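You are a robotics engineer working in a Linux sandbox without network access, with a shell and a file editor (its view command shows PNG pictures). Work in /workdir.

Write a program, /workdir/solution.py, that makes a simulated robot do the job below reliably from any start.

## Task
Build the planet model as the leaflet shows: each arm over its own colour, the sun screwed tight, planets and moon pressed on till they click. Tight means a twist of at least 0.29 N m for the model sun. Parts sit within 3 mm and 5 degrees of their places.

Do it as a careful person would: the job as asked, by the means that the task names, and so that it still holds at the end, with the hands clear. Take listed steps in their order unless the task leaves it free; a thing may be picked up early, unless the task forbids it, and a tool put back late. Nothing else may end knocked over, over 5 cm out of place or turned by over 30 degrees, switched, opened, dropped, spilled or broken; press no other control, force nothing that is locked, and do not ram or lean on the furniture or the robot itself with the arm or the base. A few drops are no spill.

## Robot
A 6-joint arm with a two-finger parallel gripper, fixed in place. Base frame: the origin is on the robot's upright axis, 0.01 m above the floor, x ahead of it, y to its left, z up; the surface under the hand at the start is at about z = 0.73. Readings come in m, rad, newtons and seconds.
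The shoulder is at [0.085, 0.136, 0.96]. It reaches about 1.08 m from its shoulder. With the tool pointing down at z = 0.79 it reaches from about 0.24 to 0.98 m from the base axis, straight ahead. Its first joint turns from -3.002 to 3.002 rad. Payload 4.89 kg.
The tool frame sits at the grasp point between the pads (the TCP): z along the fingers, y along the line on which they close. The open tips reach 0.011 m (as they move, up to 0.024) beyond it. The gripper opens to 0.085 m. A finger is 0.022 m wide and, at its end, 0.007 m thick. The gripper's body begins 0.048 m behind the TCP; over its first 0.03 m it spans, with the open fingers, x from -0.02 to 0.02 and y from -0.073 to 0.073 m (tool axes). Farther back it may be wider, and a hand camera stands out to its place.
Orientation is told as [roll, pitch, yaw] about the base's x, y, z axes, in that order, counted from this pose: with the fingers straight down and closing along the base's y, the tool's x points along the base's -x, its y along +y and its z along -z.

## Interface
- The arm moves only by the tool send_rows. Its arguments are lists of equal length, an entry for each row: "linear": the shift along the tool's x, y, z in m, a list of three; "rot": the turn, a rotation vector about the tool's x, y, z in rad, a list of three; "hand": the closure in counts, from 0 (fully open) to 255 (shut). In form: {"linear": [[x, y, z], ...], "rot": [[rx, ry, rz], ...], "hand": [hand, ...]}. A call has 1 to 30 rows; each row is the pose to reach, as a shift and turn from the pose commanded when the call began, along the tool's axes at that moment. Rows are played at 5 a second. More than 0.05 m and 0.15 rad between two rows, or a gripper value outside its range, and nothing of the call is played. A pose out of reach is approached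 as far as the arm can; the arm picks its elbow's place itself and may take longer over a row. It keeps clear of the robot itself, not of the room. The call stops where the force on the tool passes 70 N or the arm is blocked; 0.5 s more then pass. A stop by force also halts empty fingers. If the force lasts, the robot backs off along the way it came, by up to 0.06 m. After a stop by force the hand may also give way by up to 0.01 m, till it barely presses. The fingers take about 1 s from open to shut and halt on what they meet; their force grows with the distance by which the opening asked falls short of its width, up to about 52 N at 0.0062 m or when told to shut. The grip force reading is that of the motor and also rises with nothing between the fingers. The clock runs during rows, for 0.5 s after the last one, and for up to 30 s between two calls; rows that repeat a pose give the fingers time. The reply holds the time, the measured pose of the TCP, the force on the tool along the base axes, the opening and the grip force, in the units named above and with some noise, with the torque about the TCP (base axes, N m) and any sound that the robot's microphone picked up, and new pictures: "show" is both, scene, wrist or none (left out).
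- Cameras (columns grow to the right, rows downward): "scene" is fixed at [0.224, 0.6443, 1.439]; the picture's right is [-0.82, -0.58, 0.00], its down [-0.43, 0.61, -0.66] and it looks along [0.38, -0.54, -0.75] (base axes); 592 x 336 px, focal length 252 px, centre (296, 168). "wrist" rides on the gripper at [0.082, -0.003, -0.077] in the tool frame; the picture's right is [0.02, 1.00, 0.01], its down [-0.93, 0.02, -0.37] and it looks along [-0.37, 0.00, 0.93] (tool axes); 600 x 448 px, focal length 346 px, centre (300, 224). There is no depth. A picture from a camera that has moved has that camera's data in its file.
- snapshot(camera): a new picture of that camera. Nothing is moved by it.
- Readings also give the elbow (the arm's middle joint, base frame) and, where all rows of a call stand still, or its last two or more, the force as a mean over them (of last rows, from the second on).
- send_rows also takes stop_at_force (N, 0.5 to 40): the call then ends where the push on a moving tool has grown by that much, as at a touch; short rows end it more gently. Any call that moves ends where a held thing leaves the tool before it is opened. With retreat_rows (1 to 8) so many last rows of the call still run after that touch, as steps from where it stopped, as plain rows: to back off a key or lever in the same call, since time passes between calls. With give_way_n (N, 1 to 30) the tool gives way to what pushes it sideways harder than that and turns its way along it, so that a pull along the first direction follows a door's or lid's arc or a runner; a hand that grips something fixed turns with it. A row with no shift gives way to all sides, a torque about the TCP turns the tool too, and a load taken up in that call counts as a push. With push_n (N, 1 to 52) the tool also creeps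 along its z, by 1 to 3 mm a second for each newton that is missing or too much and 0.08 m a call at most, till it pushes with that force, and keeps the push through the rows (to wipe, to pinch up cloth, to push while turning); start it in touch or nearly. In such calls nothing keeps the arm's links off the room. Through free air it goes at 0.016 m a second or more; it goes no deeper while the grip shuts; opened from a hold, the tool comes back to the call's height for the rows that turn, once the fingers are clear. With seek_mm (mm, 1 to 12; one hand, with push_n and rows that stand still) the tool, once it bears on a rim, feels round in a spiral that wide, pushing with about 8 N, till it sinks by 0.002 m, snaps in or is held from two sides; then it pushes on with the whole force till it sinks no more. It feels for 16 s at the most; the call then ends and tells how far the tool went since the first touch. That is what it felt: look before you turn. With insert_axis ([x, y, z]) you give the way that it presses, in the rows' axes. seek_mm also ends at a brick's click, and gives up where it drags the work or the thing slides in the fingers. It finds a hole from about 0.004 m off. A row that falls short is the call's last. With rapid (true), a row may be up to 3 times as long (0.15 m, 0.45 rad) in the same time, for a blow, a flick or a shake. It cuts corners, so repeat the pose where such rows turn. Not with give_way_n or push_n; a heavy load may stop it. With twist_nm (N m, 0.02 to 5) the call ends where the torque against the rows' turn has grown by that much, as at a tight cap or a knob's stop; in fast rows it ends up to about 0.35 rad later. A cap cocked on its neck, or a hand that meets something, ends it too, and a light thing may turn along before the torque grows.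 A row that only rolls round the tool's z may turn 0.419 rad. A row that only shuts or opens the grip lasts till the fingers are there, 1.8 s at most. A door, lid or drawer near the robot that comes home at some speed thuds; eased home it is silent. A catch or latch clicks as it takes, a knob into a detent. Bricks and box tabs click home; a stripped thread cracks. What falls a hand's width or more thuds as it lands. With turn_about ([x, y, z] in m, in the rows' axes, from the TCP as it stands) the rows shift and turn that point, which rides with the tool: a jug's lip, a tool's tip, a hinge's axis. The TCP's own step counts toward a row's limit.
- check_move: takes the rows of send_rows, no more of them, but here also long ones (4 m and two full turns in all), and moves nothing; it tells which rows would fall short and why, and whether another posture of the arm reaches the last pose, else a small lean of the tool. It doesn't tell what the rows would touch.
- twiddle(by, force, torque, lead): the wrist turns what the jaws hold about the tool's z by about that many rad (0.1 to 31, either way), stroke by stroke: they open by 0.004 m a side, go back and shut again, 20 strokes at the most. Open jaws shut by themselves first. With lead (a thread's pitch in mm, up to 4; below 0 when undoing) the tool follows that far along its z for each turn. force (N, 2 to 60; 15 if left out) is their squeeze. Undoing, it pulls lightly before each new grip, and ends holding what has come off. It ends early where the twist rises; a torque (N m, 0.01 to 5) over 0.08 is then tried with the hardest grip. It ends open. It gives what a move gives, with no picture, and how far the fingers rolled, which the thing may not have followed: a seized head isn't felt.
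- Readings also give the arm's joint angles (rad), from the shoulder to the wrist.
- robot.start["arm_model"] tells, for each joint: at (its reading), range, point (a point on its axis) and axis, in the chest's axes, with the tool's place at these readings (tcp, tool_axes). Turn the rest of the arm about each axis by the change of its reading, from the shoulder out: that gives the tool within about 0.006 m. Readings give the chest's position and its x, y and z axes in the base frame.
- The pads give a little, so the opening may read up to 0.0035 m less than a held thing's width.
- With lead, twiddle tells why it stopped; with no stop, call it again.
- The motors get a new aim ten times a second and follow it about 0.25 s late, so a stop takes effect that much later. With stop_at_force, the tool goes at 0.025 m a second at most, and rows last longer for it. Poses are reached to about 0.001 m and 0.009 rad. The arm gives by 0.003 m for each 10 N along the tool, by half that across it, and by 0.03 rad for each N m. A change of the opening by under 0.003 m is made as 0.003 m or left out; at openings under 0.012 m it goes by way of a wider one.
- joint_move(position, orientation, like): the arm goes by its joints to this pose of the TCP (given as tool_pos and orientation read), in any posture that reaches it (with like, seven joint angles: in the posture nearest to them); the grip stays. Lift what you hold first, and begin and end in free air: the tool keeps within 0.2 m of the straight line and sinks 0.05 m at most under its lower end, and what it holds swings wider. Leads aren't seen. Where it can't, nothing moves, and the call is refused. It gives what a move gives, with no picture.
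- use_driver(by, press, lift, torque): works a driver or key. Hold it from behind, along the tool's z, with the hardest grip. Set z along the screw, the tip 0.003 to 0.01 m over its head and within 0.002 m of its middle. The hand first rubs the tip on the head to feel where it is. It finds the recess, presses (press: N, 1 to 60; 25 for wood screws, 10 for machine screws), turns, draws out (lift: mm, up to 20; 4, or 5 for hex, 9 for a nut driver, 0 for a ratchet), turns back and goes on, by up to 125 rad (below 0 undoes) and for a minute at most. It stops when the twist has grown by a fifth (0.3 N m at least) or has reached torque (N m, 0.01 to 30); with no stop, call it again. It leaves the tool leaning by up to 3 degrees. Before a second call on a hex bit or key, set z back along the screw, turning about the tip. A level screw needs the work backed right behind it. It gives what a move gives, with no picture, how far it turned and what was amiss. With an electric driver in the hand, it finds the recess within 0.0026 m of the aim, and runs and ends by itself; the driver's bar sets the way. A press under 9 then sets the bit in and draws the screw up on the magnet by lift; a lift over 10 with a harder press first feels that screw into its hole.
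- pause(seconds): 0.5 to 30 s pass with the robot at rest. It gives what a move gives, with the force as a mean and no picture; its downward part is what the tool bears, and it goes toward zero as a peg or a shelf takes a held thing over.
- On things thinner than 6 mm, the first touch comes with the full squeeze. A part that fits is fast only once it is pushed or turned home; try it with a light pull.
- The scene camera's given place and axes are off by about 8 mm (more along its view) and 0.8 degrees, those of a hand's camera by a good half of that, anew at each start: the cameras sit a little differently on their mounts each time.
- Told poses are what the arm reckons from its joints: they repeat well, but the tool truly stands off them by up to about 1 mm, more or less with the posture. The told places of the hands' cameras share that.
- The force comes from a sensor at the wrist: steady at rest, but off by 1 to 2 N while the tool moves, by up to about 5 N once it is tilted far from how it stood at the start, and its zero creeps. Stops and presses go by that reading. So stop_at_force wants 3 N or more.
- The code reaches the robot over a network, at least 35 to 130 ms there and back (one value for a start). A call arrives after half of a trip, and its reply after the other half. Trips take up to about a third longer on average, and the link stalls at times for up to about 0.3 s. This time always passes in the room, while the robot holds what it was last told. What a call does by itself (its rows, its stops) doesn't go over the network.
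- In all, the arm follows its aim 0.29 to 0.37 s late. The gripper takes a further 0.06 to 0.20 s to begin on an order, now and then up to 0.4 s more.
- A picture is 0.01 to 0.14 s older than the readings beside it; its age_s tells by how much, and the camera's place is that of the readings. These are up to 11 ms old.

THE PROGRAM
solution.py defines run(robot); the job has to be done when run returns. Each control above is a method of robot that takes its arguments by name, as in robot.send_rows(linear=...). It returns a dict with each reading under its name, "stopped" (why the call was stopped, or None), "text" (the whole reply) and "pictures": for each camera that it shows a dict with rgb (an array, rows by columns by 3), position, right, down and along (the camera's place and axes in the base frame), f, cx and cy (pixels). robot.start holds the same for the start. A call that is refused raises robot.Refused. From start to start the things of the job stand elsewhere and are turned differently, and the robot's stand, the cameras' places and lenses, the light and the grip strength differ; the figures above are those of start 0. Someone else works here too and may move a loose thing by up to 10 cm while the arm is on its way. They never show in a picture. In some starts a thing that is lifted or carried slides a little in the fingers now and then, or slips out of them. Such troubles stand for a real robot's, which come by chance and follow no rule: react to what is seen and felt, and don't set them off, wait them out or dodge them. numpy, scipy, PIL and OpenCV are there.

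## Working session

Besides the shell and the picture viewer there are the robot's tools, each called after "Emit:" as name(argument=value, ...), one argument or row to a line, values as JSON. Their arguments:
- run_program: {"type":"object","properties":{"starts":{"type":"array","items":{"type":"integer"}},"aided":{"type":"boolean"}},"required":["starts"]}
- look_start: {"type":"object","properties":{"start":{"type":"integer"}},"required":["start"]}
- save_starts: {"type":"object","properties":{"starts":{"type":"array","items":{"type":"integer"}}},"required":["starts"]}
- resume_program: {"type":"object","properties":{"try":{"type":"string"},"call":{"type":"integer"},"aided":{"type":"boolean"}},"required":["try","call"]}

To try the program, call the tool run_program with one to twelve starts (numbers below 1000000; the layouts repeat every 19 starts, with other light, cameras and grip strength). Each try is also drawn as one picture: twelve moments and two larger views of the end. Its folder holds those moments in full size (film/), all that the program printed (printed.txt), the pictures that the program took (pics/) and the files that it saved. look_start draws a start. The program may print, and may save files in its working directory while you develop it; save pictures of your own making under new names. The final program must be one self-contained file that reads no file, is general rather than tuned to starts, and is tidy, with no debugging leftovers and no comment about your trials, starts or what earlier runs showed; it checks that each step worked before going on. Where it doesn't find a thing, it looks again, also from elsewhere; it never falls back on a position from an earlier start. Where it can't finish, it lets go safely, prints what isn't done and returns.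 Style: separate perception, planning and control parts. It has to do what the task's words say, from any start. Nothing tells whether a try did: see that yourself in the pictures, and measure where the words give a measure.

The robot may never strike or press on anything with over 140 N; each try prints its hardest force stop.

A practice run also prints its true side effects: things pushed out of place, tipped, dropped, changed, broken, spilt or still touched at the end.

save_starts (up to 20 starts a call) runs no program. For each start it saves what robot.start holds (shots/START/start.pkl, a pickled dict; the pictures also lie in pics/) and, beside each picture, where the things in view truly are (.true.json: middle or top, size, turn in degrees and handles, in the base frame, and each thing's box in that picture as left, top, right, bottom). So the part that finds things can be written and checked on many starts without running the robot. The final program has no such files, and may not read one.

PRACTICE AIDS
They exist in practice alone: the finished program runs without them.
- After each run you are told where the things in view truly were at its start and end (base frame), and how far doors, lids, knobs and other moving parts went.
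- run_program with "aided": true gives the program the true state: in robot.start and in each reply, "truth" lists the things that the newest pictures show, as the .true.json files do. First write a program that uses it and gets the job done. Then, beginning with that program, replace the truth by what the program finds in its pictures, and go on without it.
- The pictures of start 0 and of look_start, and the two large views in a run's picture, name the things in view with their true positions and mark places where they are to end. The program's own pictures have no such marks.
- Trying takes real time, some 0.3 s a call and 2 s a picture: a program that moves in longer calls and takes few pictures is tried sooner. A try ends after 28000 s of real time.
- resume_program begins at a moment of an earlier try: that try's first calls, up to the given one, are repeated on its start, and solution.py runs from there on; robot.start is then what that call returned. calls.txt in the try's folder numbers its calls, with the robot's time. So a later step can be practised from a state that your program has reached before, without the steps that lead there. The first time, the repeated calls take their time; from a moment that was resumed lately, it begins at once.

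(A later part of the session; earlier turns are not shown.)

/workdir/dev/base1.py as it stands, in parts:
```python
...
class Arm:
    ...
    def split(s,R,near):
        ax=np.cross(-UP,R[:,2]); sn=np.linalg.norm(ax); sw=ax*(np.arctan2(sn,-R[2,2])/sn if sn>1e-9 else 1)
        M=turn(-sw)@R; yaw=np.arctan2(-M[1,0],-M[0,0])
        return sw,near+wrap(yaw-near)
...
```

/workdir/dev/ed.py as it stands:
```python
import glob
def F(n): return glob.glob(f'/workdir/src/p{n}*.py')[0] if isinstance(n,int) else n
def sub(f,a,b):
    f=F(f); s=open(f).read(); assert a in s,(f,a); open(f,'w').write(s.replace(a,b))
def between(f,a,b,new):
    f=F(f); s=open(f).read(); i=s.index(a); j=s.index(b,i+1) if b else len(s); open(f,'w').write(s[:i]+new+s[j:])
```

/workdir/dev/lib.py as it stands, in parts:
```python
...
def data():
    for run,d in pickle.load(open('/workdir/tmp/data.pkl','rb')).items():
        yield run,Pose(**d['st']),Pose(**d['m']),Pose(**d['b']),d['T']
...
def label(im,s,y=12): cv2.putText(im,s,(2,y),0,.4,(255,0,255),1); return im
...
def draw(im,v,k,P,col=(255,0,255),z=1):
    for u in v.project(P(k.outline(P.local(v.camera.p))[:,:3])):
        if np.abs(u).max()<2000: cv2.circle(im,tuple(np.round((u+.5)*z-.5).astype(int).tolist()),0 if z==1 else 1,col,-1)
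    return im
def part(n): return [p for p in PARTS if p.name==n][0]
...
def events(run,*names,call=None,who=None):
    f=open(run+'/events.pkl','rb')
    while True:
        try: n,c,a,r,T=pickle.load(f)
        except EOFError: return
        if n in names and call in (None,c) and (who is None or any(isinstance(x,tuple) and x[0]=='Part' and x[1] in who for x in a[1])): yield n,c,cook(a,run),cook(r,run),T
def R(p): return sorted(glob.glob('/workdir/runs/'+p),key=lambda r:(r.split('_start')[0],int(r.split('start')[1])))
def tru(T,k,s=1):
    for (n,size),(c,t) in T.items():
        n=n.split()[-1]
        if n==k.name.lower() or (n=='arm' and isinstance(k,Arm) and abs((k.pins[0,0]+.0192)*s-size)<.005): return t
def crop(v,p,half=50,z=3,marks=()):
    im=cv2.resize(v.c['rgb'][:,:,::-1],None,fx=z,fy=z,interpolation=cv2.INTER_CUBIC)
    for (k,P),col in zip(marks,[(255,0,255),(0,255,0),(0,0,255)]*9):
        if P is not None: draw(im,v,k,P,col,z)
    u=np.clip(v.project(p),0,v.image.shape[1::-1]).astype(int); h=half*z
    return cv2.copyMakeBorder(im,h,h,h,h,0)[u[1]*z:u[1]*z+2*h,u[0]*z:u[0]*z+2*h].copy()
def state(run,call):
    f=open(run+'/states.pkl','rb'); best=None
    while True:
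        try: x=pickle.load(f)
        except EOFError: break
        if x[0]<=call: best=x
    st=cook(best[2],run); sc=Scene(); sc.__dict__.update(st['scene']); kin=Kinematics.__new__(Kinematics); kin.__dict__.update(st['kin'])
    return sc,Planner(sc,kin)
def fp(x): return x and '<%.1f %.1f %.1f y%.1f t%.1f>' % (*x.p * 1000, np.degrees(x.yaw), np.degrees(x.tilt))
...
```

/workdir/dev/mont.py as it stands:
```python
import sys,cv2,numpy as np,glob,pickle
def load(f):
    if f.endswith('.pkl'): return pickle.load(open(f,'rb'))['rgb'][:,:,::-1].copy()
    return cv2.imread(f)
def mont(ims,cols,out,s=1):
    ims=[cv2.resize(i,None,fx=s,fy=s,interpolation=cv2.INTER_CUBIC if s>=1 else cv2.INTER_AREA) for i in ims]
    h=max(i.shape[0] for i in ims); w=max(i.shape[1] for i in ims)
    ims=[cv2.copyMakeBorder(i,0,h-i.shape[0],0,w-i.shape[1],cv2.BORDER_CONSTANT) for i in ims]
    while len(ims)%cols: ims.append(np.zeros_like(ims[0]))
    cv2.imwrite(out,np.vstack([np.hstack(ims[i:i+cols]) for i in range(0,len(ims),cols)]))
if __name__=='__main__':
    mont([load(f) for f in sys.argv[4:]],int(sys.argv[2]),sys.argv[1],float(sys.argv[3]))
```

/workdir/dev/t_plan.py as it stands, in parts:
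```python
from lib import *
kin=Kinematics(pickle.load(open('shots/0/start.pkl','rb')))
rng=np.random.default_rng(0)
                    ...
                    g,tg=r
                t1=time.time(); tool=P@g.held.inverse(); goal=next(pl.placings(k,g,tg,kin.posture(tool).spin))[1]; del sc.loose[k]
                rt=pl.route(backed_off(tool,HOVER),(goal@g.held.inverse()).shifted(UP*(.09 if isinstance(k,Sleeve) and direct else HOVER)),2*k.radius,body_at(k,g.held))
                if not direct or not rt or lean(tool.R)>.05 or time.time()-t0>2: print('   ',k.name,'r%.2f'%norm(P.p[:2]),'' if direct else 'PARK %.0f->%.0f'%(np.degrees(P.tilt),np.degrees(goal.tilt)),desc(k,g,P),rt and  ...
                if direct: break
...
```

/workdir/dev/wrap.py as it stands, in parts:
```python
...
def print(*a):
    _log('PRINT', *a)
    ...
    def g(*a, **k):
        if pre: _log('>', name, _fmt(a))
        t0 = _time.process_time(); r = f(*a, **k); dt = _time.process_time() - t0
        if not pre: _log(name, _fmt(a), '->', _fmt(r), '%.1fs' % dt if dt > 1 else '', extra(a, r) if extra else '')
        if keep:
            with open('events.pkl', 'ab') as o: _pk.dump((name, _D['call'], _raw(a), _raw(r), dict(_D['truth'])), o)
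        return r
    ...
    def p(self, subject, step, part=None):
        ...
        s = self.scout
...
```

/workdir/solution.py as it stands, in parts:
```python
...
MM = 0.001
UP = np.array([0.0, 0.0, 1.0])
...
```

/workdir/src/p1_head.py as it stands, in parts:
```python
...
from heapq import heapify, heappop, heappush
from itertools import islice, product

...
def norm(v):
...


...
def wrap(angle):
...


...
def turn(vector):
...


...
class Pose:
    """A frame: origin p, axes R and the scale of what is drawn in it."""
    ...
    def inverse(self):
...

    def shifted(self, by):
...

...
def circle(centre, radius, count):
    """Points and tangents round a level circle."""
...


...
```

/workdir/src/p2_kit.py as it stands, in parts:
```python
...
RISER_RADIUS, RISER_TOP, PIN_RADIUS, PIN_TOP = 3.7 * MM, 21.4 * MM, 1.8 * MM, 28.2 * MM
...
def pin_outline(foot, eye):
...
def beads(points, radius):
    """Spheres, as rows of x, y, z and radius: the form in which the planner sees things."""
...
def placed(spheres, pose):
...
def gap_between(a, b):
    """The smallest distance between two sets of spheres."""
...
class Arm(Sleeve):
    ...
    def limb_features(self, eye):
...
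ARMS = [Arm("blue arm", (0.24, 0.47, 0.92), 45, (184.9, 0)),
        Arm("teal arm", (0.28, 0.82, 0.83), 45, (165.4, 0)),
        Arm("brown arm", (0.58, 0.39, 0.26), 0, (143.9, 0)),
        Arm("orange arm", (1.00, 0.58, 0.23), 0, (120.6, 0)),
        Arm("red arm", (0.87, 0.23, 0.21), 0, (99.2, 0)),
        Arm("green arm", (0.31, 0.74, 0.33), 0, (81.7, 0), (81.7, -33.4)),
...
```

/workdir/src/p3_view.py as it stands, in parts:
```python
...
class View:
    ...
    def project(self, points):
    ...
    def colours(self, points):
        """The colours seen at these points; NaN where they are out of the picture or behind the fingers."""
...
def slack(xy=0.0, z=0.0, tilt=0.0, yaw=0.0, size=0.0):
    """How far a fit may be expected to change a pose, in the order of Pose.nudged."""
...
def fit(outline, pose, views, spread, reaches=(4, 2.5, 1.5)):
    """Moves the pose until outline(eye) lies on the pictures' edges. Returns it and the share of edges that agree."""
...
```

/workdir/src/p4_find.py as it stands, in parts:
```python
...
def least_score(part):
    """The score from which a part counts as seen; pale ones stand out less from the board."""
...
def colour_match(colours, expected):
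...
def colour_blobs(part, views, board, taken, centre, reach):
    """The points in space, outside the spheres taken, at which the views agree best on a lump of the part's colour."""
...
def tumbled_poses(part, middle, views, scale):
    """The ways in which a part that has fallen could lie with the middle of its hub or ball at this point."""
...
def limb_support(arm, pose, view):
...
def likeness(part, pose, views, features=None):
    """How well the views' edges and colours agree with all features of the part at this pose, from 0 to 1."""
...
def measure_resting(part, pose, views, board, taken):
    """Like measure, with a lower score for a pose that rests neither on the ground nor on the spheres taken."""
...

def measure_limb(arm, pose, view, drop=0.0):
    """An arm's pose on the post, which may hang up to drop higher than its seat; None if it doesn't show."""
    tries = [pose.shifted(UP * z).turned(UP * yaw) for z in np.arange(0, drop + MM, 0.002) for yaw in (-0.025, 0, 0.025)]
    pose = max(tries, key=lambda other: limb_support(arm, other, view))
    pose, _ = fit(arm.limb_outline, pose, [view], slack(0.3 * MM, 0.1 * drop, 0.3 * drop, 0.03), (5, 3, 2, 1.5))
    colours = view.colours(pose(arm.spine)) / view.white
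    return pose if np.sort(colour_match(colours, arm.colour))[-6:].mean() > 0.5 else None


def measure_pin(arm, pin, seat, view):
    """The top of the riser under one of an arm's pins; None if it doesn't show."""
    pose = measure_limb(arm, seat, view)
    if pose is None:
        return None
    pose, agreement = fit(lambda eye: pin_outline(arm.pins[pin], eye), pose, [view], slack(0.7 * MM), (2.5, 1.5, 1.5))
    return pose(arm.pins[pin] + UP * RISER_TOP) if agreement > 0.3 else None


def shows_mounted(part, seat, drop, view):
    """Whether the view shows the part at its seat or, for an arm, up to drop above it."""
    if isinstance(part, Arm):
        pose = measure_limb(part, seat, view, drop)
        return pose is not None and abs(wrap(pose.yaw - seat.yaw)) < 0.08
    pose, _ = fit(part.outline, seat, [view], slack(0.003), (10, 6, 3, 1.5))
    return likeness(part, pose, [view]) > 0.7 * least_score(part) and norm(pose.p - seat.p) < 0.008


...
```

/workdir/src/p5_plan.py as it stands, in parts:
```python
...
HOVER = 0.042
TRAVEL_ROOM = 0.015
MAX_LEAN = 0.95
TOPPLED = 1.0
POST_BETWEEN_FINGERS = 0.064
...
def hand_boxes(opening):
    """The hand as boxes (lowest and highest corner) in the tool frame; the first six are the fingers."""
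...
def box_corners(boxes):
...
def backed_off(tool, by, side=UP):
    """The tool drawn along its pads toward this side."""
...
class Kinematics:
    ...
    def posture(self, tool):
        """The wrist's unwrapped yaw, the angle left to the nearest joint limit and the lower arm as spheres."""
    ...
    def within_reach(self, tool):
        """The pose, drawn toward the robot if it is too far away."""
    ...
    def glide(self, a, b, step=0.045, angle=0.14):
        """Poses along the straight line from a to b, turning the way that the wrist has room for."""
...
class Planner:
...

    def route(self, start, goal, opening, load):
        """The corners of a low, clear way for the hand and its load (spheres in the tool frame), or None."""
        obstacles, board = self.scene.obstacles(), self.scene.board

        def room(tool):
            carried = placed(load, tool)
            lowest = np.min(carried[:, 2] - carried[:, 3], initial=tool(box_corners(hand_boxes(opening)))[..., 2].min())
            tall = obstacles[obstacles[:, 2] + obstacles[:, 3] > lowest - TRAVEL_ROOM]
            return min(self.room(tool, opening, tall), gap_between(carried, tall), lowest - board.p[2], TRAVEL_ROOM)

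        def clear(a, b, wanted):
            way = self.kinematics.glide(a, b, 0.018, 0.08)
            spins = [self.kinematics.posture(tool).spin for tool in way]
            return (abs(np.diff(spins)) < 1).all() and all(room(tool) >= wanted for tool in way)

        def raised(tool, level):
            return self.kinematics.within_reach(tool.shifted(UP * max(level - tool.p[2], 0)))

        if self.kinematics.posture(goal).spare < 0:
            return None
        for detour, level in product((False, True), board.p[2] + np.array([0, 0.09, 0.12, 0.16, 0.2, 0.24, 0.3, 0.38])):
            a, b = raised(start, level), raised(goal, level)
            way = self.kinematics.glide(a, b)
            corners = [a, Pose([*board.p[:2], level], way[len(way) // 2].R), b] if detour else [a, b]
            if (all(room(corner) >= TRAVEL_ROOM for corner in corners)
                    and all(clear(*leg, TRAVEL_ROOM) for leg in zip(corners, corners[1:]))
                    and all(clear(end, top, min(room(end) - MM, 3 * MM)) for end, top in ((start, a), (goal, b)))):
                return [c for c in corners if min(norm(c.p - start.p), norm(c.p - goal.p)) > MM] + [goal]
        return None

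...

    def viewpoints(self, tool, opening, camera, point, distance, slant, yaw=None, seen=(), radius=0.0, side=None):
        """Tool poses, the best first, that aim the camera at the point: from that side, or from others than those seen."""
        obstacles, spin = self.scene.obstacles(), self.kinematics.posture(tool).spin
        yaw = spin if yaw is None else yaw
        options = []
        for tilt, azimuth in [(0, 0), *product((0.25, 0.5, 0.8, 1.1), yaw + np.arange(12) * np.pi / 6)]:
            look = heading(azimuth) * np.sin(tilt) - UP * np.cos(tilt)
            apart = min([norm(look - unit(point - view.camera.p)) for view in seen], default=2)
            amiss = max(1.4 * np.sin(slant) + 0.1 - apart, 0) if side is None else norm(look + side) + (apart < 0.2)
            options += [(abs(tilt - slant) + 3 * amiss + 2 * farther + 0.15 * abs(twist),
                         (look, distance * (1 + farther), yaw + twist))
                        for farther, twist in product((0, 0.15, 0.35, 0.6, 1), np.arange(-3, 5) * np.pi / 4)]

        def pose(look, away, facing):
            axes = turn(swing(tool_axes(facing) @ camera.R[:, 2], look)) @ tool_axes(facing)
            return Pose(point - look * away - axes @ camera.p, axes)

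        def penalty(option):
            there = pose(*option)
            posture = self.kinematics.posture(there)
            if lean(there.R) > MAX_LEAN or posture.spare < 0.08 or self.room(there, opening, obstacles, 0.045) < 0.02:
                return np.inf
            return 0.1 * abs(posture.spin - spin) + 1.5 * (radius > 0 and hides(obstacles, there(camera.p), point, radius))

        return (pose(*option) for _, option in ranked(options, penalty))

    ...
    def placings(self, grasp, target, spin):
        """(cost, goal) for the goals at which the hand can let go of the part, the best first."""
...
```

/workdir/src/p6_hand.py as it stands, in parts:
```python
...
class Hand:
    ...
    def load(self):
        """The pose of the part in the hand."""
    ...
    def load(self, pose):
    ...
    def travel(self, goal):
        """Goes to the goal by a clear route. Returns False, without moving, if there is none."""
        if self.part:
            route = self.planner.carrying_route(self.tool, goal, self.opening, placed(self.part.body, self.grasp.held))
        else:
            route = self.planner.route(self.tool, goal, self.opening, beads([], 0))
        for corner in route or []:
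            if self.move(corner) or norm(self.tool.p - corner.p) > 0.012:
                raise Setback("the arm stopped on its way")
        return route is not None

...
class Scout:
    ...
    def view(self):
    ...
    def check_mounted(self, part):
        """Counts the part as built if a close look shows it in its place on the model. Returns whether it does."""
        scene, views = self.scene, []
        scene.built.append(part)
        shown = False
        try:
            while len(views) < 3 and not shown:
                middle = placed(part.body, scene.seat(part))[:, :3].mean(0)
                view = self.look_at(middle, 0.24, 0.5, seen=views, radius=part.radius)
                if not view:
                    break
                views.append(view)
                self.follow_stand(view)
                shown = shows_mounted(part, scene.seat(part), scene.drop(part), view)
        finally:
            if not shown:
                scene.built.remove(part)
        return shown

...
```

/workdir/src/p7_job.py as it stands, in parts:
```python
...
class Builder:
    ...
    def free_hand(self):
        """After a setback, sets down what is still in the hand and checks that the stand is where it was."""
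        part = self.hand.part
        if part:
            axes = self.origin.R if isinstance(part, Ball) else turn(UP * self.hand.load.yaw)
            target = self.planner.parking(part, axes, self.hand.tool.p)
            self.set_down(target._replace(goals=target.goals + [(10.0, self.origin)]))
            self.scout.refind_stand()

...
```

```bash
cd /workdir/dev && cat > e7.py <<'EOF'
from ed import *
between(5,'    def route(','    def viewpoints(','''    def travel_room(self, tool, opening, load, obstacles):
        """The room round the hand and its load (spheres in the tool frame), up to as much as travel wants."""
        carried = placed(load, tool)
        lowest = np.min(carried[:, 2] - carried[:, 3], initial=tool(box_corners(hand_boxes(opening)))[..., 2].min())
        tall = obstacles[obstacles[:, 2] + obstacles[:, 3] > lowest - TRAVEL_ROOM]
        height = lowest - self.scene.board.p[2]
        return min(self.room(tool, opening, tall), gap_between(carried, tall), height, TRAVEL_ROOM)

    def route(self, start, goal, opening, load=beads([], 0)):
        """The corners of a low, clear way for the hand and its load, or None."""
        obstacles, board = self.scene.obstacles(), self.scene.board

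        def room(tool):
            return self.travel_room(tool, opening, load, obstacles)

        def clear(a, b, wanted):
            way = self.kinematics.glide(a, b, 0.018, 0.08)
            spins = [self.kinematics.posture(tool).spin for tool in way]
            return (abs(np.diff(spins)) < 1).all() and all(room(tool) >= wanted for tool in way)

        def raised(tool, level):
            return self.kinematics.within_reach(tool.shifted(UP * max(level - tool.p[2], 0)))

        if self.kinematics.posture(goal).spare < 0:
            return None
        for detour, level in product((False, True), board.p[2] + TRAVEL_LEVELS):
            a, b = raised(start, level), raised(goal, level)
            way = self.kinematics.glide(a, b)
            corners = [a, Pose([*board.p[:2], level], way[len(way) // 2].R), b] if detour else [a, b]
            if (all(room(corner) >= TRAVEL_ROOM for corner in corners)
                    and all(clear(*leg, TRAVEL_ROOM) for leg in zip(corners, corners[1:]))
                    and all(clear(end, top, min(room(end) - MM, 3 * MM)) for end, top in ((start, a), (goal, b)))):
                return [c for c in corners if min(norm(c.p - start.p), norm(c.p - goal.p)) > MM] + [goal]
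        return None

    def carrying_route(self, start, goal, opening, load):
        """Like route, but keeps the load near the table for as long as the way toward the goal is clear."""
        direct = self.route(start, goal, opening, load)
        if not direct or max(corner.p[2] for corner in direct) < start.p[2] + 0.04:
            return direct
        obstacles, stops = self.scene.obstacles(), []
        for level, axes in product(self.scene.board.p[2] + TRAVEL_LEVELS[:2], (goal.R, start.R)):
            low = start.shifted(UP * max(level - start.p[2], 0))
            way = self.kinematics.glide(low, Pose([*goal.p[:2], low.p[2]], axes), 0.018, 0.08)
            free = list(takewhile(lambda tool: self.travel_room(tool, opening, load, obstacles) >= TRAVEL_ROOM, way))
            stops += free[:-4:-2]
        for stop in sorted(stops, key=lambda tool: norm(tool.p[:2] - goal.p[:2]) + tool.p[2]):
            legs = [self.route(a, b, opening, load) for a, b in ((start, stop), (stop, goal))]
            if all(legs):
                return legs[0] + legs[1]
        return direct

''')
sub(5,'TRAVEL_ROOM = 0.015\n','TRAVEL_ROOM = 0.015\nTRAVEL_LEVELS = np.array([0, 0.09, 0.12, 0.16, 0.2, 0.24, 0.3, 0.38])\n')
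sub(6,'self.opening, beads([], 0))','self.opening)')
sub(1,'islice, product','islice, product, takewhile')
sub('t_plan.py','pl.placings(k,g,','pl.placings(g,'); sub('t_plan.py','pl.route(backed_off(tool,HOVER)','pl.carrying_route(backed_off(tool,HOVER,g.side)')
sub('t_plan.py',"if not direct or not rt or","if len(sys.argv)==2 or not direct or not rt or")
sub('t_plan.py',"rt and [round(float(c.p[2]-b.p[2]),2) for c in rt]","g.side is UP,rt and ['%d@%d'%(1e3*(c.p[2]-b.p[2]),1e3*norm((c.p-rt[-1].p)[:2])) for c in [tool]+rt]")
EOF
python e7.py && cd .. && cp dev/t_plan.py /tmp/ && (cd dev; sed -i "s#'shots/0#'/workdir/shots/0#" t_plan.py; cd ..; python dev/t_plan.py 2 2>&1 | cut -c1-200 | head -40)
```

```text
(no output)
```

```bash
cd /workdir && python -c "
import pickle; print(list(pickle.load(open('tmp/data.pkl','rb'))))"; python dev/t_plan.py 3 2>&1 | cut -c1-200 | head -40
```

```text
['runs/016_start1', 'runs/016_start9', 'runs/016_start10', 'runs/016_start14', 'runs/017_start15', 'runs/017_start18', 'runs/017_start21', 'runs/017_start26', 'runs/017_start3', 'runs/017_start4', 'runs/017_start5', 'runs/017_start6', 'runs/017_start8']
runs/017_start3 19 in way [] 0.1s
    blue arm r0.93  lean6 off5 d8.3 sp12 True ['25@327', '89@103', '199@103', '202@0'] 7.3+0.2s
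    teal arm r0.91  lean0 off0 d10.3 sp12 True ['24@432', '89@103', '160@103', '201@0'] 0.3+0.1s
    brown arm r0.94  lean0 off0 d10.3 sp12 True ['24@411', '66@102', '160@102', '201@0'] 0.4+0.2s
    orange arm r0.86  lean0 off0 d10.3 sp12 True ['24@407', '66@159', '160@159', '201@0'] 0.3+0.1s
    red arm r0.75  lean0 off0 d10.3 sp12 True ['24@273', '66@136', '160@136', '201@0'] 0.4+0.2s
    green arm r0.55  lean0 off0 d10.3 sp12 True ['15@259', '57@224', '199@224', '201@0'] 0.1+0.2s
    yellow arm r0.73  lean24 off6 d8.4 sp12 True ['18@356', '60@132', '160@132', '213@0'] 2.8+0.2s
    grey arm r0.73  lean0 off0 d10.4 sp12 True ['24@184', '66@134', '120@134', '222@0'] 0.3+0.1s
    sleeve r0.72  lean0 off0 d16.2 sp12 True ['24@204', '66@136', '160@136', '234@0'] 0.2+0.1s
    sun r0.81  lean0 off0 d8.0 sp12 True ['33@435', '89@156', '120@156', '213@0'] 0.0+0.1s
    Jupiter r0.58  lean0 off0 d6.0 sp12 True ['36@70', '89@52', '120@52', '160@0'] 0.1+0.0s
    Saturn r0.73  lean0 off0 d8.0 sp12 True ['33@437', '75@227', '199@227', '199@0', '145@0'] 0.2+0.1s
    Uranus r0.75  lean0 off0 d6.0 sp12 True ['31@475', '73@211', '160@211', '160@0', '131@0'] 0.2+0.1s
    Neptune r0.91  lean0 off0 d6.0 sp12 True ['31@328', '89@34', '120@0'] 0.1+0.0s
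    moon r0.84  lean0 off0 d6.0 sp12 True ['26@284', '89@213', '199@213', '199@0', '173@0'] 0.1+0.1s
    Mercury r0.66  lean0 off0 d6.0 sp12 True ['27@432', '69@311', '240@311', '240@0', '198@0'] 0.2+0.1s
    Venus r0.85  lean0 off0 d6.0 sp12 True ['29@316', '71@123', '120@123', '188@0'] 0.1+0.0s
    Earth r0.91  lean6 off-0 d6.0 sp12 True ['20@358', '62@286', '240@286', '240@0', '177@0'] 0.1+0.1s
    Mars r0.66  lean0 off0 d6.0 sp12 True ['27@264', '89@176', '120@176', '164@0'] 0.2+0.0s
```

```bash
cd /workdir/dev && cat > t_sm.py <<'EOF'
from lib import *
from collections import defaultdict
S=defaultdict(list)
for run in R('02[345]_*'):
    for n,c,a,r,T in events(run,'shows_mounted',who=[k.name for k in ARMS]):
        k,seat,drop,v=a; t=tru(T,k,seat.scale)
        mid=seat(np.array([(k.pins[0,0]+.0192)/2-.0144,-.012*(len(k.pins)>1),.014]))
        ok=t is not None and norm((mid-t['centre'])[:2])<.006
        P=measure_limb(k,seat,v,drop)
        if P is None: S[ok,k.name].append((0,0,0,run[-11:],c)); continue
        f=[likeness(k,P,[v],lambda e:[k.limb_features(e)[i]]) for i in (0,1)]
        S[ok,k.name].append((likeness(k,P,[v],k.limb_features),*f,run[-11:],c))
        # false test: the next arm, not yet there
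        i=ARMS.index(k)
        if i<7 and ok:
            sc,_=state(run,c); k2=ARMS[i+1]; s2=seat@sc.seat(k).inverse()@sc.seat(k2)
            P=measure_limb(k2,s2,v,sc.drop(k2))
            S[False,k2.name].append((likeness(k2,P,[v],k2.limb_features),*[likeness(k2,P,[v],lambda e:[k2.limb_features(e)[i]]) for i in (0,1)],run[-11:],-c) if P else (0,0,0,'',0))
for key in sorted(S):
    L=sorted(S[key],reverse=not key[0]); print(key,len(L),'med %.2f'%L[len(L)//2][0],' | '.join('%.2f (%.2f %.2f) %s:%d'%x for x in L[:3]))
EOF
python t_sm.py
```

```text
Traceback (most recent call last):
  File "/workdir/dev/t_sm.py", line 5, in <module>
    for n,c,a,r,T in events(run,'shows_mounted',who=[k.name for k in ARMS]):
                     ~~~~~~^^^^^^^^^^^^^^^^^^^^^^^^^^^^^^^^^^^^^^^^^^^^^^^^
  File "/workdir/dev/lib.py", line 85, in events
    f=open(run+'/events.pkl','rb')
FileNotFoundError: [Errno 2] No such file or directory: '/workdir/runs/024_start17/events.pkl'
```

```bash
cd /workdir/dev && sed -i "s#    f=open(run+'/events.pkl','rb')#    if not os.path.exists(run+'/events.pkl'): return\n    f=open(run+'/events.pkl','rb')#" lib.py && python t_sm.py
```

```text
(np.False_, 'blue arm') 9 med 0.00 0.05 (0.03 0.08) 025_start13:308 | 0.02 (0.01 0.07) 025_start20:70 | 0.00 (0.00 0.00) 025_start25:76
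(False, 'brown arm') 28 med 0.00 0.07 (0.09 0.06) 025_start13:-428 | 0.06 (0.02 0.19) /023_start2:-114 | 0.02 (0.02 0.02) 025_start24:-114
(False, 'green arm') 21 med 0.00 0.00 (0.00 0.00) 025_start13:970 | 0.00 (0.00 0.00) 025_start13:968 | 0.00 (0.00 0.00) 025_start13:966
(False, 'grey arm') 8 med 0.00 0.02 (0.01 0.04) 023_start14:-255 | 0.01 (0.01 0.02) 025_start24:-833 | 0.00 (0.00 0.00) :0
(False, 'orange arm') 29 med 0.00 0.10 (0.46 0.02) 025_start24:775 | 0.00 (0.00 0.00) 025_start16:754 | 0.00 (0.00 0.00) 025_start16:750
(False, 'red arm') 10 med 0.00 0.05 (0.01 0.29) 025_start24:790 | 0.00 (0.00 0.00) :0 | 0.00 (0.00 0.00) :0
(False, 'teal arm') 39 med 0.00 0.13 (0.08 0.20) 025_start20:92 | 0.01 (0.01 0.01) 025_start24:-93 | 0.00 (0.00 0.00) 025_start25:239
(False, 'yellow arm') 24 med 0.00 0.07 (0.05 0.10) /023_start4:-280 | 0.05 (0.22 0.01) 025_start24:-812 | 0.02 (0.06 0.01) /023_start2:-195
(np.True_, 'blue arm') 12 med 0.45 0.15 (0.88 0.02) /023_start2:94 | 0.31 (0.48 0.20) 023_start14:131 | 0.33 (0.54 0.20) /023_start3:73
(np.True_, 'brown arm') 10 med 0.46 0.33 (0.57 0.20) /023_start4:199 | 0.36 (0.38 0.34) 025_start13:450 | 0.37 (0.56 0.24) 025_start16:188
(np.True_, 'green arm') 9 med 0.41 0.34 (0.62 0.19) /023_start8:226 | 0.35 (0.44 0.28) 025_start24:812 | 0.37 (0.67 0.20) /023_start3:192
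(np.True_, 'grey arm') 8 med 0.45 0.32 (0.35 0.29) 025_start24:853 | 0.44 (0.62 0.31) /023_start0:214 | 0.44 (0.62 0.32) 023_start14:277
(np.True_, 'orange arm') 9 med 0.32 0.07 (0.10 0.04) 025_start13:547 | 0.28 (0.35 0.22) /023_start8:185 | 0.29 (0.38 0.22) /023_start4:240
(np.True_, 'red arm') 10 med 0.54 0.00 (0.00 0.00) 025_start13:568 | 0.27 (0.53 0.14) 025_start17:345 | 0.42 (0.68 0.26) 025_start13:570
(np.True_, 'teal arm') 16 med 0.27 0.00 (0.00 0.00) 025_start13:418 | 0.00 (0.00 0.00) 025_start13:420 | 0.00 (0.00 0.00) 025_start13:422
(np.True_, 'yellow arm') 8 med 0.51 0.01 (0.01 0.01) 025_start24:833 | 0.43 (0.80 0.23) 023_start14:255 | 0.47 (0.77 0.28) /023_start2:244
```

```bash
cd /workdir/dev && cat > t_sm2.py <<'EOF'
from lib import *
ims=[]
for run in R('02[345]_*'):
    for n,c,a,r,T in events(run,'shows_mounted',who=[k.name for k in ARMS]):
        k,seat,drop,v=a; t=tru(T,k,seat.scale)
        mid=seat(np.array([(k.pins[0,0]+.0192)/2-.0144,-.012*(len(k.pins)>1),.014]))
        ok=t is not None and norm((mid-t['centre'])[:2])<.006
        if not ok: continue
        P=measure_limb(k,seat,v,drop); s=likeness(k,P,[v],k.limb_features) if P else 0
        if s<.27: ims.append(label(crop(v,mid,150,1,[(k,P or seat)]),'%s:%d %s %.2f dz%.0f'%(run[-11:],c,k.name,s,1e3*(t['centre'][2]-mid[2]))))
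mont(ims[:15],5,'/workdir/tmp/m.png'); print(len(ims))
EOF
python t_sm2.py
```

```text
12
```

View /workdir/tmp/m.png

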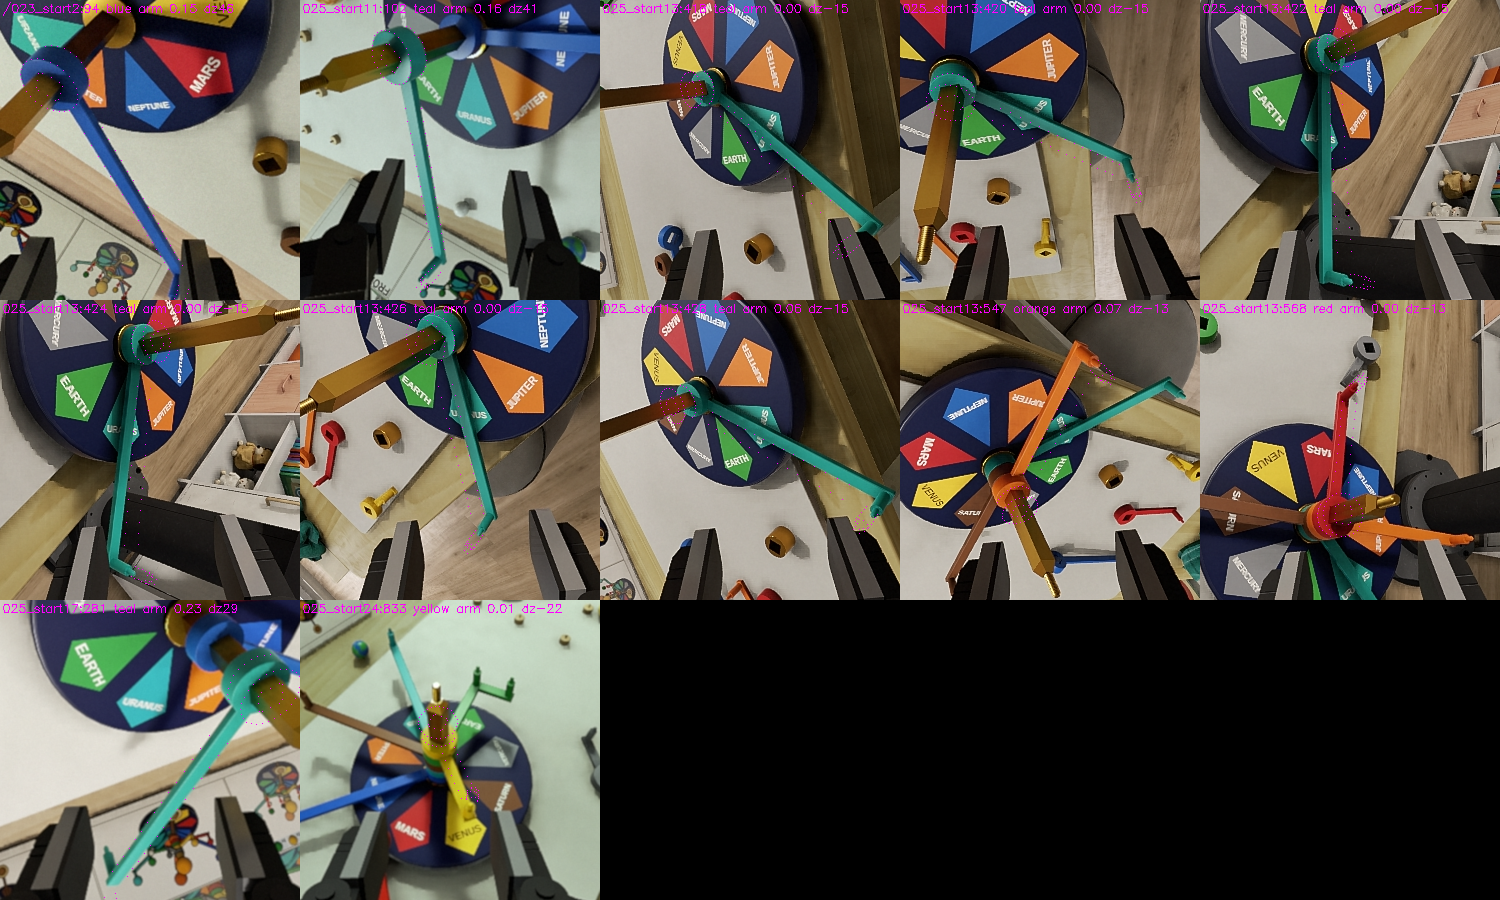

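```bash
cd /workdir/dev && grep -h "shows_mounted (\(blue\|teal\|brown\|orange\) arm" ../runs/023*/log.txt | cut -c1-200 | sed 's/.*shows_mounted//' | head -24; cat > e8.py <<'EOF'
from ed import *
between(4,'def measure_limb','def measure_pin','''def measure_limb(arm, seat, view, drop=0.0):
    """An arm's pose on the post, where it may hang askew up to drop above its seat."""
    tries = [seat @ Pose(UP * z, turn([0, sag, yaw])) for z in np.arange(0, drop + MM, 0.002)
             for yaw in (-0.025, 0, 0.025) for sag in ((0, 0.03, 0.06) if drop else [0])]
    pose = max(tries, key=lambda other: limb_support(arm, other, view))
    return fit(arm.limb_outline, pose, [view], slack(0.3 * MM, 0.1 * drop, 0.3 * drop, 0.03), (5, 3, 2, 1.5))[0]


''')
sub(4,'''    if pose is None:
        return None
    pose, agreement = fit(lambda eye: pin_outline(arm.pins[pin], eye), pose, [view], slack(0.7 * MM), (2.5, 1.5, 1.5))
    return pose(arm.pins[pin] + UP * RISER_TOP) if agreement > 0.3 else None''','''    coloured = np.sort(colour_match(view.colours(pose(arm.spine)) / view.white, arm.colour))[-6:].mean()
    pose, agreement = fit(lambda eye: pin_outline(arm.pins[pin], eye), pose, [view], slack(0.7 * MM), (2.5, 1.5, 1.5))
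    return pose(arm.pins[pin] + UP * RISER_TOP) if agreement > 0.3 and coloured > 0.5 else None''')
sub(4,'''        pose = measure_limb(part, seat, view, drop)
        return pose is not None and abs(wrap(pose.yaw - seat.yaw)) < 0.08
''','''        pose = measure_limb(part, seat, view, drop)
        shown = likeness(part, pose, [view], part.limb_features) > 0.7 * least_score(part)
        return shown and abs(wrap(pose.yaw - seat.yaw)) < 0.08
''')
EOF
python e8.py; python t_sm.py
```

```text
 (blue arm <683.2 265.1 764.1 y-5.3 t0.0> 0.06054 v73) -> True  TRUE@73 [0.772, 0.257, 0.832] y-5.0 t3 z[0.812, 0.851]
 (teal arm <683.1 265.3 775.8 y-95.3 t0.0> 0.04888 v93) -> True  TRUE@93 [0.677, 0.187, 0.832] y-95.0 t3 z[0.813, 0.851]
 (brown arm <683.0 265.3 787.4 y129.7 t0.0> 0.03722 v115) -> True  TRUE@115 [0.641, 0.317, 0.834] y130.0 t2 z[0.817, 0.852]
 (orange arm <682.9 265.4 799.1 y-50.3 t0.0> 0.02555 v135) -> True  TRUE@135 [0.719, 0.222, 0.834] y-50.0 t3 z[0.816, 0.851]
 (blue arm <444.1 -417.6 775.7 y-29.1 t0.0> 0.06029 v131) -> True  TRUE@131 [0.521, -0.46, 0.84] y-29.0 t3 z[0.82, 0.86]
 (teal arm <444.1 -417.1 787.3 y-119.1 t0.0> 0.04865 v152) -> True  TRUE@152 [0.406, -0.485, 0.844] y-119.0 t3 z[0.824, 0.863]
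 (brown arm <444.3 -417.5 799.0 y105.9 t0.0> 0.03701 v173) -> True  TRUE@173 [0.426, -0.352, 0.845] y106.0 t2 z[0.828, 0.863]
 (orange arm <444.4 -417.1 810.6 y-74.1 t0.0> 0.02537 v193) -> True  TRUE@193 [0.459, -0.471, 0.844] y-74.0 t2 z[0.827, 0.861]
 (blue arm <664.0 255.2 771.3 y51.8 t0.0> 0.05431 v94) -> True  TRUE@94 [0.715, 0.321, 0.831] y52.0 t3 z[0.813, 0.85]
 (teal arm <664.1 255.3 782.4 y-38.2 t0.0> 0.04323 v114) -> True  TRUE@114 [0.722, 0.209, 0.831] y-38.0 t3 z[0.813, 0.849]
 (brown arm <664.3 255.1 793.4 y-173.2 t0.0> 0.03215 v134) -> True  TRUE@134 [0.6, 0.247, 0.833] y-173.0 t2 z[0.817, 0.85]
 (orange arm <664.0 255.2 804.5 y6.9 t0.0> 0.02107 v156) -> True  TRUE@156 [0.717, 0.261, 0.834] y7.0 t2 z[0.818, 0.85]
 (blue arm <603.1 196.4 770.5 y-80.8 t0.0> 0.06133 v73) -> True  TRUE@73 [0.618, 0.109, 0.841] y-81.0 t3 z[0.821, 0.861]
 (teal arm <603.4 196.6 782.3 y-170.7 t0.0> 0.04959 v107) -> True  TRUE@107 [0.526, 0.184, 0.795] y-171.0 t4 z[0.776, 0.815]
 (brown arm <603.4 196.4 794.0 y54.3 t0.0> 0.03786 v126) -> True  TRUE@126 [0.643, 0.252, 0.842] y54.0 t2 z[0.824, 0.859]
 (orange arm <603.3 196.3 805.7 y-125.8 t0.0> 0.02612 v148) -> True  TRUE@148 [0.571, 0.151, 0.842] y-126.0 t2 z[0.825, 0.859]
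 (blue arm <657.6 -242.2 774.0 y-13.2 t0.0> 0.06174 v136) -> True  TRUE@136 [0.744, -0.262, 0.842] y-13.0 t3 z[0.822, 0.862]
 (teal arm <657.7 -242.1 785.8 y-103.1 t0.0> 0.04996 v177) -> True  TRUE@177 [0.64, -0.318, 0.835] y-103.0 t3 z[0.815, 0.854]
 (brown arm <657.9 -241.9 797.6 y121.8 t0.0> 0.03819 v199) -> True  TRUE@199 [0.622, -0.184, 0.845] y122.0 t2 z[0.827, 0.862]
 (orange arm <657.8 -242.1 809.3 y-58.2 t0.0> 0.02641 v240) -> True  TRUE@240 [0.687, -0.289, 0.846] y-58.0 t2 z[0.828, 0.863]
 (blue arm <631.9 87.9 781.9 y-126.9 t0.0> 0.05862 v124) -> True  TRUE@124 [0.58, 0.018, 0.847] y-127.0 t3 z[0.828, 0.867]
 (teal arm <631.8 88.1 793.4 y143.1 t0.0> 0.04714 v146) -> True  TRUE@146 [0.571, 0.134, 0.849] y143.0 t3 z[0.83, 0.868]
 (brown arm <632.0 87.8 804.8 y8.1 t0.0> 0.03565 v165) -> True  TRUE@165 [0.698, 0.097, 0.851] y8.0 t2 z[0.834, 0.868]
 (orange arm <631.7 88.0 816.3 y-171.9 t0.0> 0.02417 v185) -> True  TRUE@185 [0.578, 0.08, 0.852] y-172.0 t2 z[0.835, 0.869]
(np.False_, 'blue arm') 9 med 0.03 0.13 (0.09 0.20) 025_start13:190 | 0.06 (0.06 0.06) 025_start25:76 | 0.06 (0.04 0.08) 025_start13:308
(False, 'brown arm') 33 med 0.07 0.24 (0.28 0.20) /023_start4:-177 | 0.19 (0.17 0.20) 025_start13:-424 | 0.18 (0.16 0.20) 025_start16:-141
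(False, 'green arm') 22 med 0.03 0.04 (0.05 0.03) /023_start0:-155 | 0.04 (0.05 0.03) /023_start2:-175 | 0.04 (0.05 0.03) /023_start4:-259
(False, 'grey arm') 8 med 0.01 0.05 (0.01 0.20) /023_start4:-299 | 0.02 (0.05 0.01) 025_start17:-386 | 0.02 (0.01 0.04) 023_start14:-255
(False, 'orange arm') 29 med 0.04 0.10 (0.46 0.02) 025_start24:775 | 0.10 (0.05 0.20) 025_start13:-450 | 0.09 (0.04 0.20) /023_start0:-115
(False, 'red arm') 10 med 0.03 0.05 (0.01 0.29) 025_start24:790 | 0.04 (0.02 0.09) /023_start3:-148 | 0.04 (0.02 0.07) 025_start11:-259
(False, 'teal arm') 39 med 0.04 0.18 (0.17 0.20) 025_start20:92 | 0.16 (0.13 0.20) 025_start16:-119 | 0.11 (0.06 0.20) 025_start25:239
(False, 'yellow arm') 24 med 0.02 0.11 (0.07 0.16) 025_start11:866 | 0.10 (0.08 0.12) 025_start11:736 | 0.08 (0.06 0.11) 025_start11:606
(np.True_, 'blue arm') 12 med 0.55 0.31 (0.48 0.20) 023_start14:131 | 0.34 (0.57 0.20) /023_start3:73 | 0.41 (0.82 0.20) /023_start4:136
(np.True_, 'brown arm') 10 med 0.49 0.37 (0.55 0.25) 025_start16:188 | 0.42 (0.62 0.29) /023_start0:115 | 0.43 (0.38 0.48) 025_start13:450
(np.True_, 'green arm') 9 med 0.46 0.34 (0.67 0.17) /023_start3:192 | 0.35 (0.44 0.28) 025_start24:812 | 0.41 (0.57 0.29) 023_start14:236
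(np.True_, 'grey arm') 8 med 0.45 0.32 (0.35 0.29) 025_start24:853 | 0.44 (0.62 0.31) /023_start0:214 | 0.44 (0.62 0.32) 023_start14:277
(np.True_, 'orange arm') 9 med 0.44 0.10 (0.10 0.10) 025_start13:547 | 0.32 (0.40 0.26) /023_start4:240 | 0.34 (0.33 0.34) /023_start8:185
(np.True_, 'red arm') 10 med 0.57 0.09 (0.14 0.06) 025_start13:568 | 0.36 (0.49 0.27) 025_start17:345 | 0.41 (0.68 0.25) 025_start13:570
(np.True_, 'teal arm') 16 med 0.43 0.04 (0.08 0.02) 025_start13:426 | 0.05 (0.15 0.02) 025_start13:428 | 0.07 (0.08 0.06) 025_start13:420
(np.True_, 'yellow arm') 8 med 0.51 0.01 (0.01 0.01) 025_start24:833 | 0.43 (0.80 0.23) 023_start14:255 | 0.47 (0.77 0.28) /023_start2:244
```

```bash
cd /workdir/dev && cat > e9.py <<'EOF'
from ed import *
sub(4,'''        shown = likeness(part, pose, [view], part.limb_features) > 0.7 * least_score(part)
''','''        shown = likeness(part, pose, [view], part.limb_features) > least_score(part)
''')
sub(6,'''middle = placed(part.body, scene.seat(part))[:, :3].mean(0)''','''middle = scene.seat(part)(0.7 * part.pins[0] if isinstance(part, Arm) else np.zeros(3))''')
sub(7,'''            axes = self.origin.R if isinstance(part, Ball) else turn(UP * self.hand.load.yaw)
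''','''            axes = self.origin.R if isinstance(part, Ball) or self.origin.tilt > TOPPLED else np.eye(3)
''')
EOF
python e9.py; cat > t_tum.py <<'EOF'
from lib import *
ims=[]
for spec in sys.argv[1:]:
    rn,call,name=spec.split(':'); k=part(name); run=R(rn)[0]
    calls=[int(l.split()[0]) for l in open(run+'/log.txt') if ' locate (' in l]
    n,c,a,r,T=next(events(run,'locate',call=min(x for x in calls if x>=int(call))))
    parts,V,board,taken,*area=a; t=tru(T,k,board.scale); print(spec,c,len(V),t and (t['centre'],t['yaw'],t['tilt'],t['foot_top_z']),board.p)
    P=np.array(t['centre'])
    B=list(colour_blobs(k,V,board,taken,*(area[:2] or (None,.3))))
    vs=sorted([v for v in V if np.isfinite(v.colours(P[None])).all()],key=lambda v:norm(v.camera.p-P))
    best=(None,0)
    for b in B:
        S=sorted([measure_resting(k,p,V,board,taken) for p in tumbled_poses(k,b,V,board.scale)],key=lambda x:-x[1])
        print('  ',b,[(fp(p),round(float(s),2)) for p,s in S[:3]])
        if S and S[0][1]>best[1]: best=S[0]
    for v in (vs*2)[:3]:
        im=v.c['rgb'][:,:,::-1].copy()
        for b in B: cv2.circle(im,tuple(v.project(b).astype(int).tolist()),3,(0,0,255),-1)
        if best[0]: draw(im,v,k,best[0])
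        ims.append(label(im,spec[-16:]+' %d'%v.call))
mont(ims,3,'/workdir/tmp/m.png')
EOF
python t_tum.py "025_start12:90:teal arm" "025_start13:185:blue arm" "025_start17:200:teal arm"
```

```text
025_start12:90:teal arm 153 22 ([0.869, 0.527, 0.765], -77.0, 90, [0.745, 0.785]) [0.7382 0.2392 0.7549]
   [0.7822 0.2073 0.7769] [('<780.9 210.1 787.5 y145.4 t121.6>', 0.0), ('<778.9 198.7 785.6 y145.1 t115.2>', 0.0), ('<787.0 208.5 777.4 y147.2 t51.0>', 0.0)]
   [0.8612 0.6002 0.7769] [('<858.9 598.2 769.7 y-57.9 t70.1>', 0.0), ('<856.6 606.5 769.7 y-51.2 t56.1>', 0.0), ('<853.6 595.7 780.2 y-51.5 t56.6>', 0.0)]
   [0.8002 0.7199 0.7596] [('<798.8 721.9 753.1 y-78.1 t19.2>', 0.04), ('<803.2 725.5 758.5 y-82.5 t154.6>', 0.04), ('<802.5 724.8 750.2 y-81.8 t36.2>', 0.03)]
   [0.7489 0.7292 0.7509] [('<745.1 729.0 758.8 y31.2 t76.5>', 0.0), ('<743.1 722.0 756.2 y35.4 t61.2>', 0.0), ('<745.3 721.9 755.2 y34.8 t69.0>', 0.0)]
   [0.6946 0.7791 0.8201] [('<690.6 787.0 814.7 y57.9 t96.3>', 0.01), ('<698.9 779.5 817.2 y61.5 t57.4>', 0.01), ('<690.0 784.3 802.1 y63.7 t36.2>', 0.01)]
   [0.6924 0.8312 0.8373] [('<691.3 832.4 827.1 y-91.8 t41.2>', 0.0), ('<691.4 832.0 827.2 y-92.1 t37.9>', 0.0), ('<693.8 827.7 834.9 y-96.6 t66.3>', 0.0)]
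025_start13:185:blue arm 244 22 ([0.849, 0.361, 0.757], 80.0, 90, [0.738, 0.776]) [0.7804 0.0957 0.7477]
   [0.6258 0.1127 0.7696] [('<621.1 112.2 776.0 y-45.1 t137.9>', 0.06), ('<629.6 113.3 769.8 y-47.6 t63.4>', 0.05), ('<624.8 111.5 772.0 y-46.8 t85.8>', 0.04)]
   [0.8235 0.2764 0.7696] [('<828.5 276.9 757.1 y60.7 t36.6>', 0.05), ('<819.4 276.2 766.1 y62.4 t73.3>', 0.02), ('<822.8 279.4 759.6 y61.4 t10.2>', 0.01)]
   [0.8603 0.4519 0.7523] [('<862.4 448.3 758.4 y-99.1 t90.9>', 0.06), ('<860.6 450.7 761.6 y-99.7 t157.3>', 0.04), ('<854.8 452.3 750.5 y-98.2 t37.5>', 0.03)]
   [0.8089 0.3012 0.8301] [('<803.6 296.7 822.2 y68.2 t62.1>', 0.05), ('<794.6 281.7 839.6 y65.5 t78.3>', 0.03), ('<815.3 295.3 831.0 y70.6 t76.8>', 0.0)]
   [0.685  0.0714 0.7696] [('<687.8 67.7 767.7 y90.1 t125.8>', 0.01), ('<680.0 73.0 763.1 y89.3 t47.5>', 0.01), ('<678.1 73.8 758.0 y86.4 t29.1>', 0.01)]
   [0.8349 0.4316 0.8301] [('<826.2 431.6 830.6 y-87.9 t73.6>', 0.01), ('<828.5 430.2 822.2 y-86.3 t72.7>', 0.0), ('<837.6 436.7 821.3 y-87.1 t34.3>', 0.0)]
025_start17:200:teal arm 257 22 ([0.671, 0.233, 0.76], -115.0, 175, [0.737, 0.783]) [0.7493 0.1988 0.753 ]
   [0.8059 0.1783 0.7749] [('<802.4 177.2 767.7 y80.6 t52.1>', 0.0), ('<802.7 176.8 767.7 y83.9 t52.1>', 0.0), ('<811.6 180.2 774.6 y83.4 t125.1>', 0.0)]
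   [0.8008 0.6978 0.7576] [('<799.0 689.8 755.1 y-138.6 t49.9>', 0.02), ('<801.2 698.7 761.0 y-135.1 t139.4>', 0.02), ('<801.4 692.3 757.8 y-134.7 t64.9>', 0.02)]
   [0.6637 0.2152 0.7749] [('<669.1 209.1 772.1 y-80.7 t115.5>', 0.0), ('<657.3 217.0 773.8 y-74.5 t55.3>', 0.0), ('<659.8 214.0 766.9 y-76.1 t57.8>', 0.0)]
   [0.7552 0.7062 0.749 ] [('<751.9 706.1 742.3 y-96.0 t16.5>', 0.03), ('<754.7 707.7 741.7 y-95.3 t14.9>', 0.02), ('<751.0 710.4 730.3 y-94.6 t27.3>', 0.0)]
   [0.6981 0.3113 0.7576] [('<700.7 314.1 764.8 y-115.3 t167.7>', 0.05), ('<695.8 315.3 761.8 y-113.5 t151.8>', 0.03), ('<702.5 311.8 766.4 y-116.4 t115.5>', 0.02)]
   [0.6836 0.2602 0.7663] [('<678.0 261.1 768.9 y50.8 t65.5>', 0.0), ('<678.1 262.6 763.6 y51.0 t85.4>', 0.0), ('<689.4 262.1 772.2 y55.0 t113.5>', 0.0)]
```

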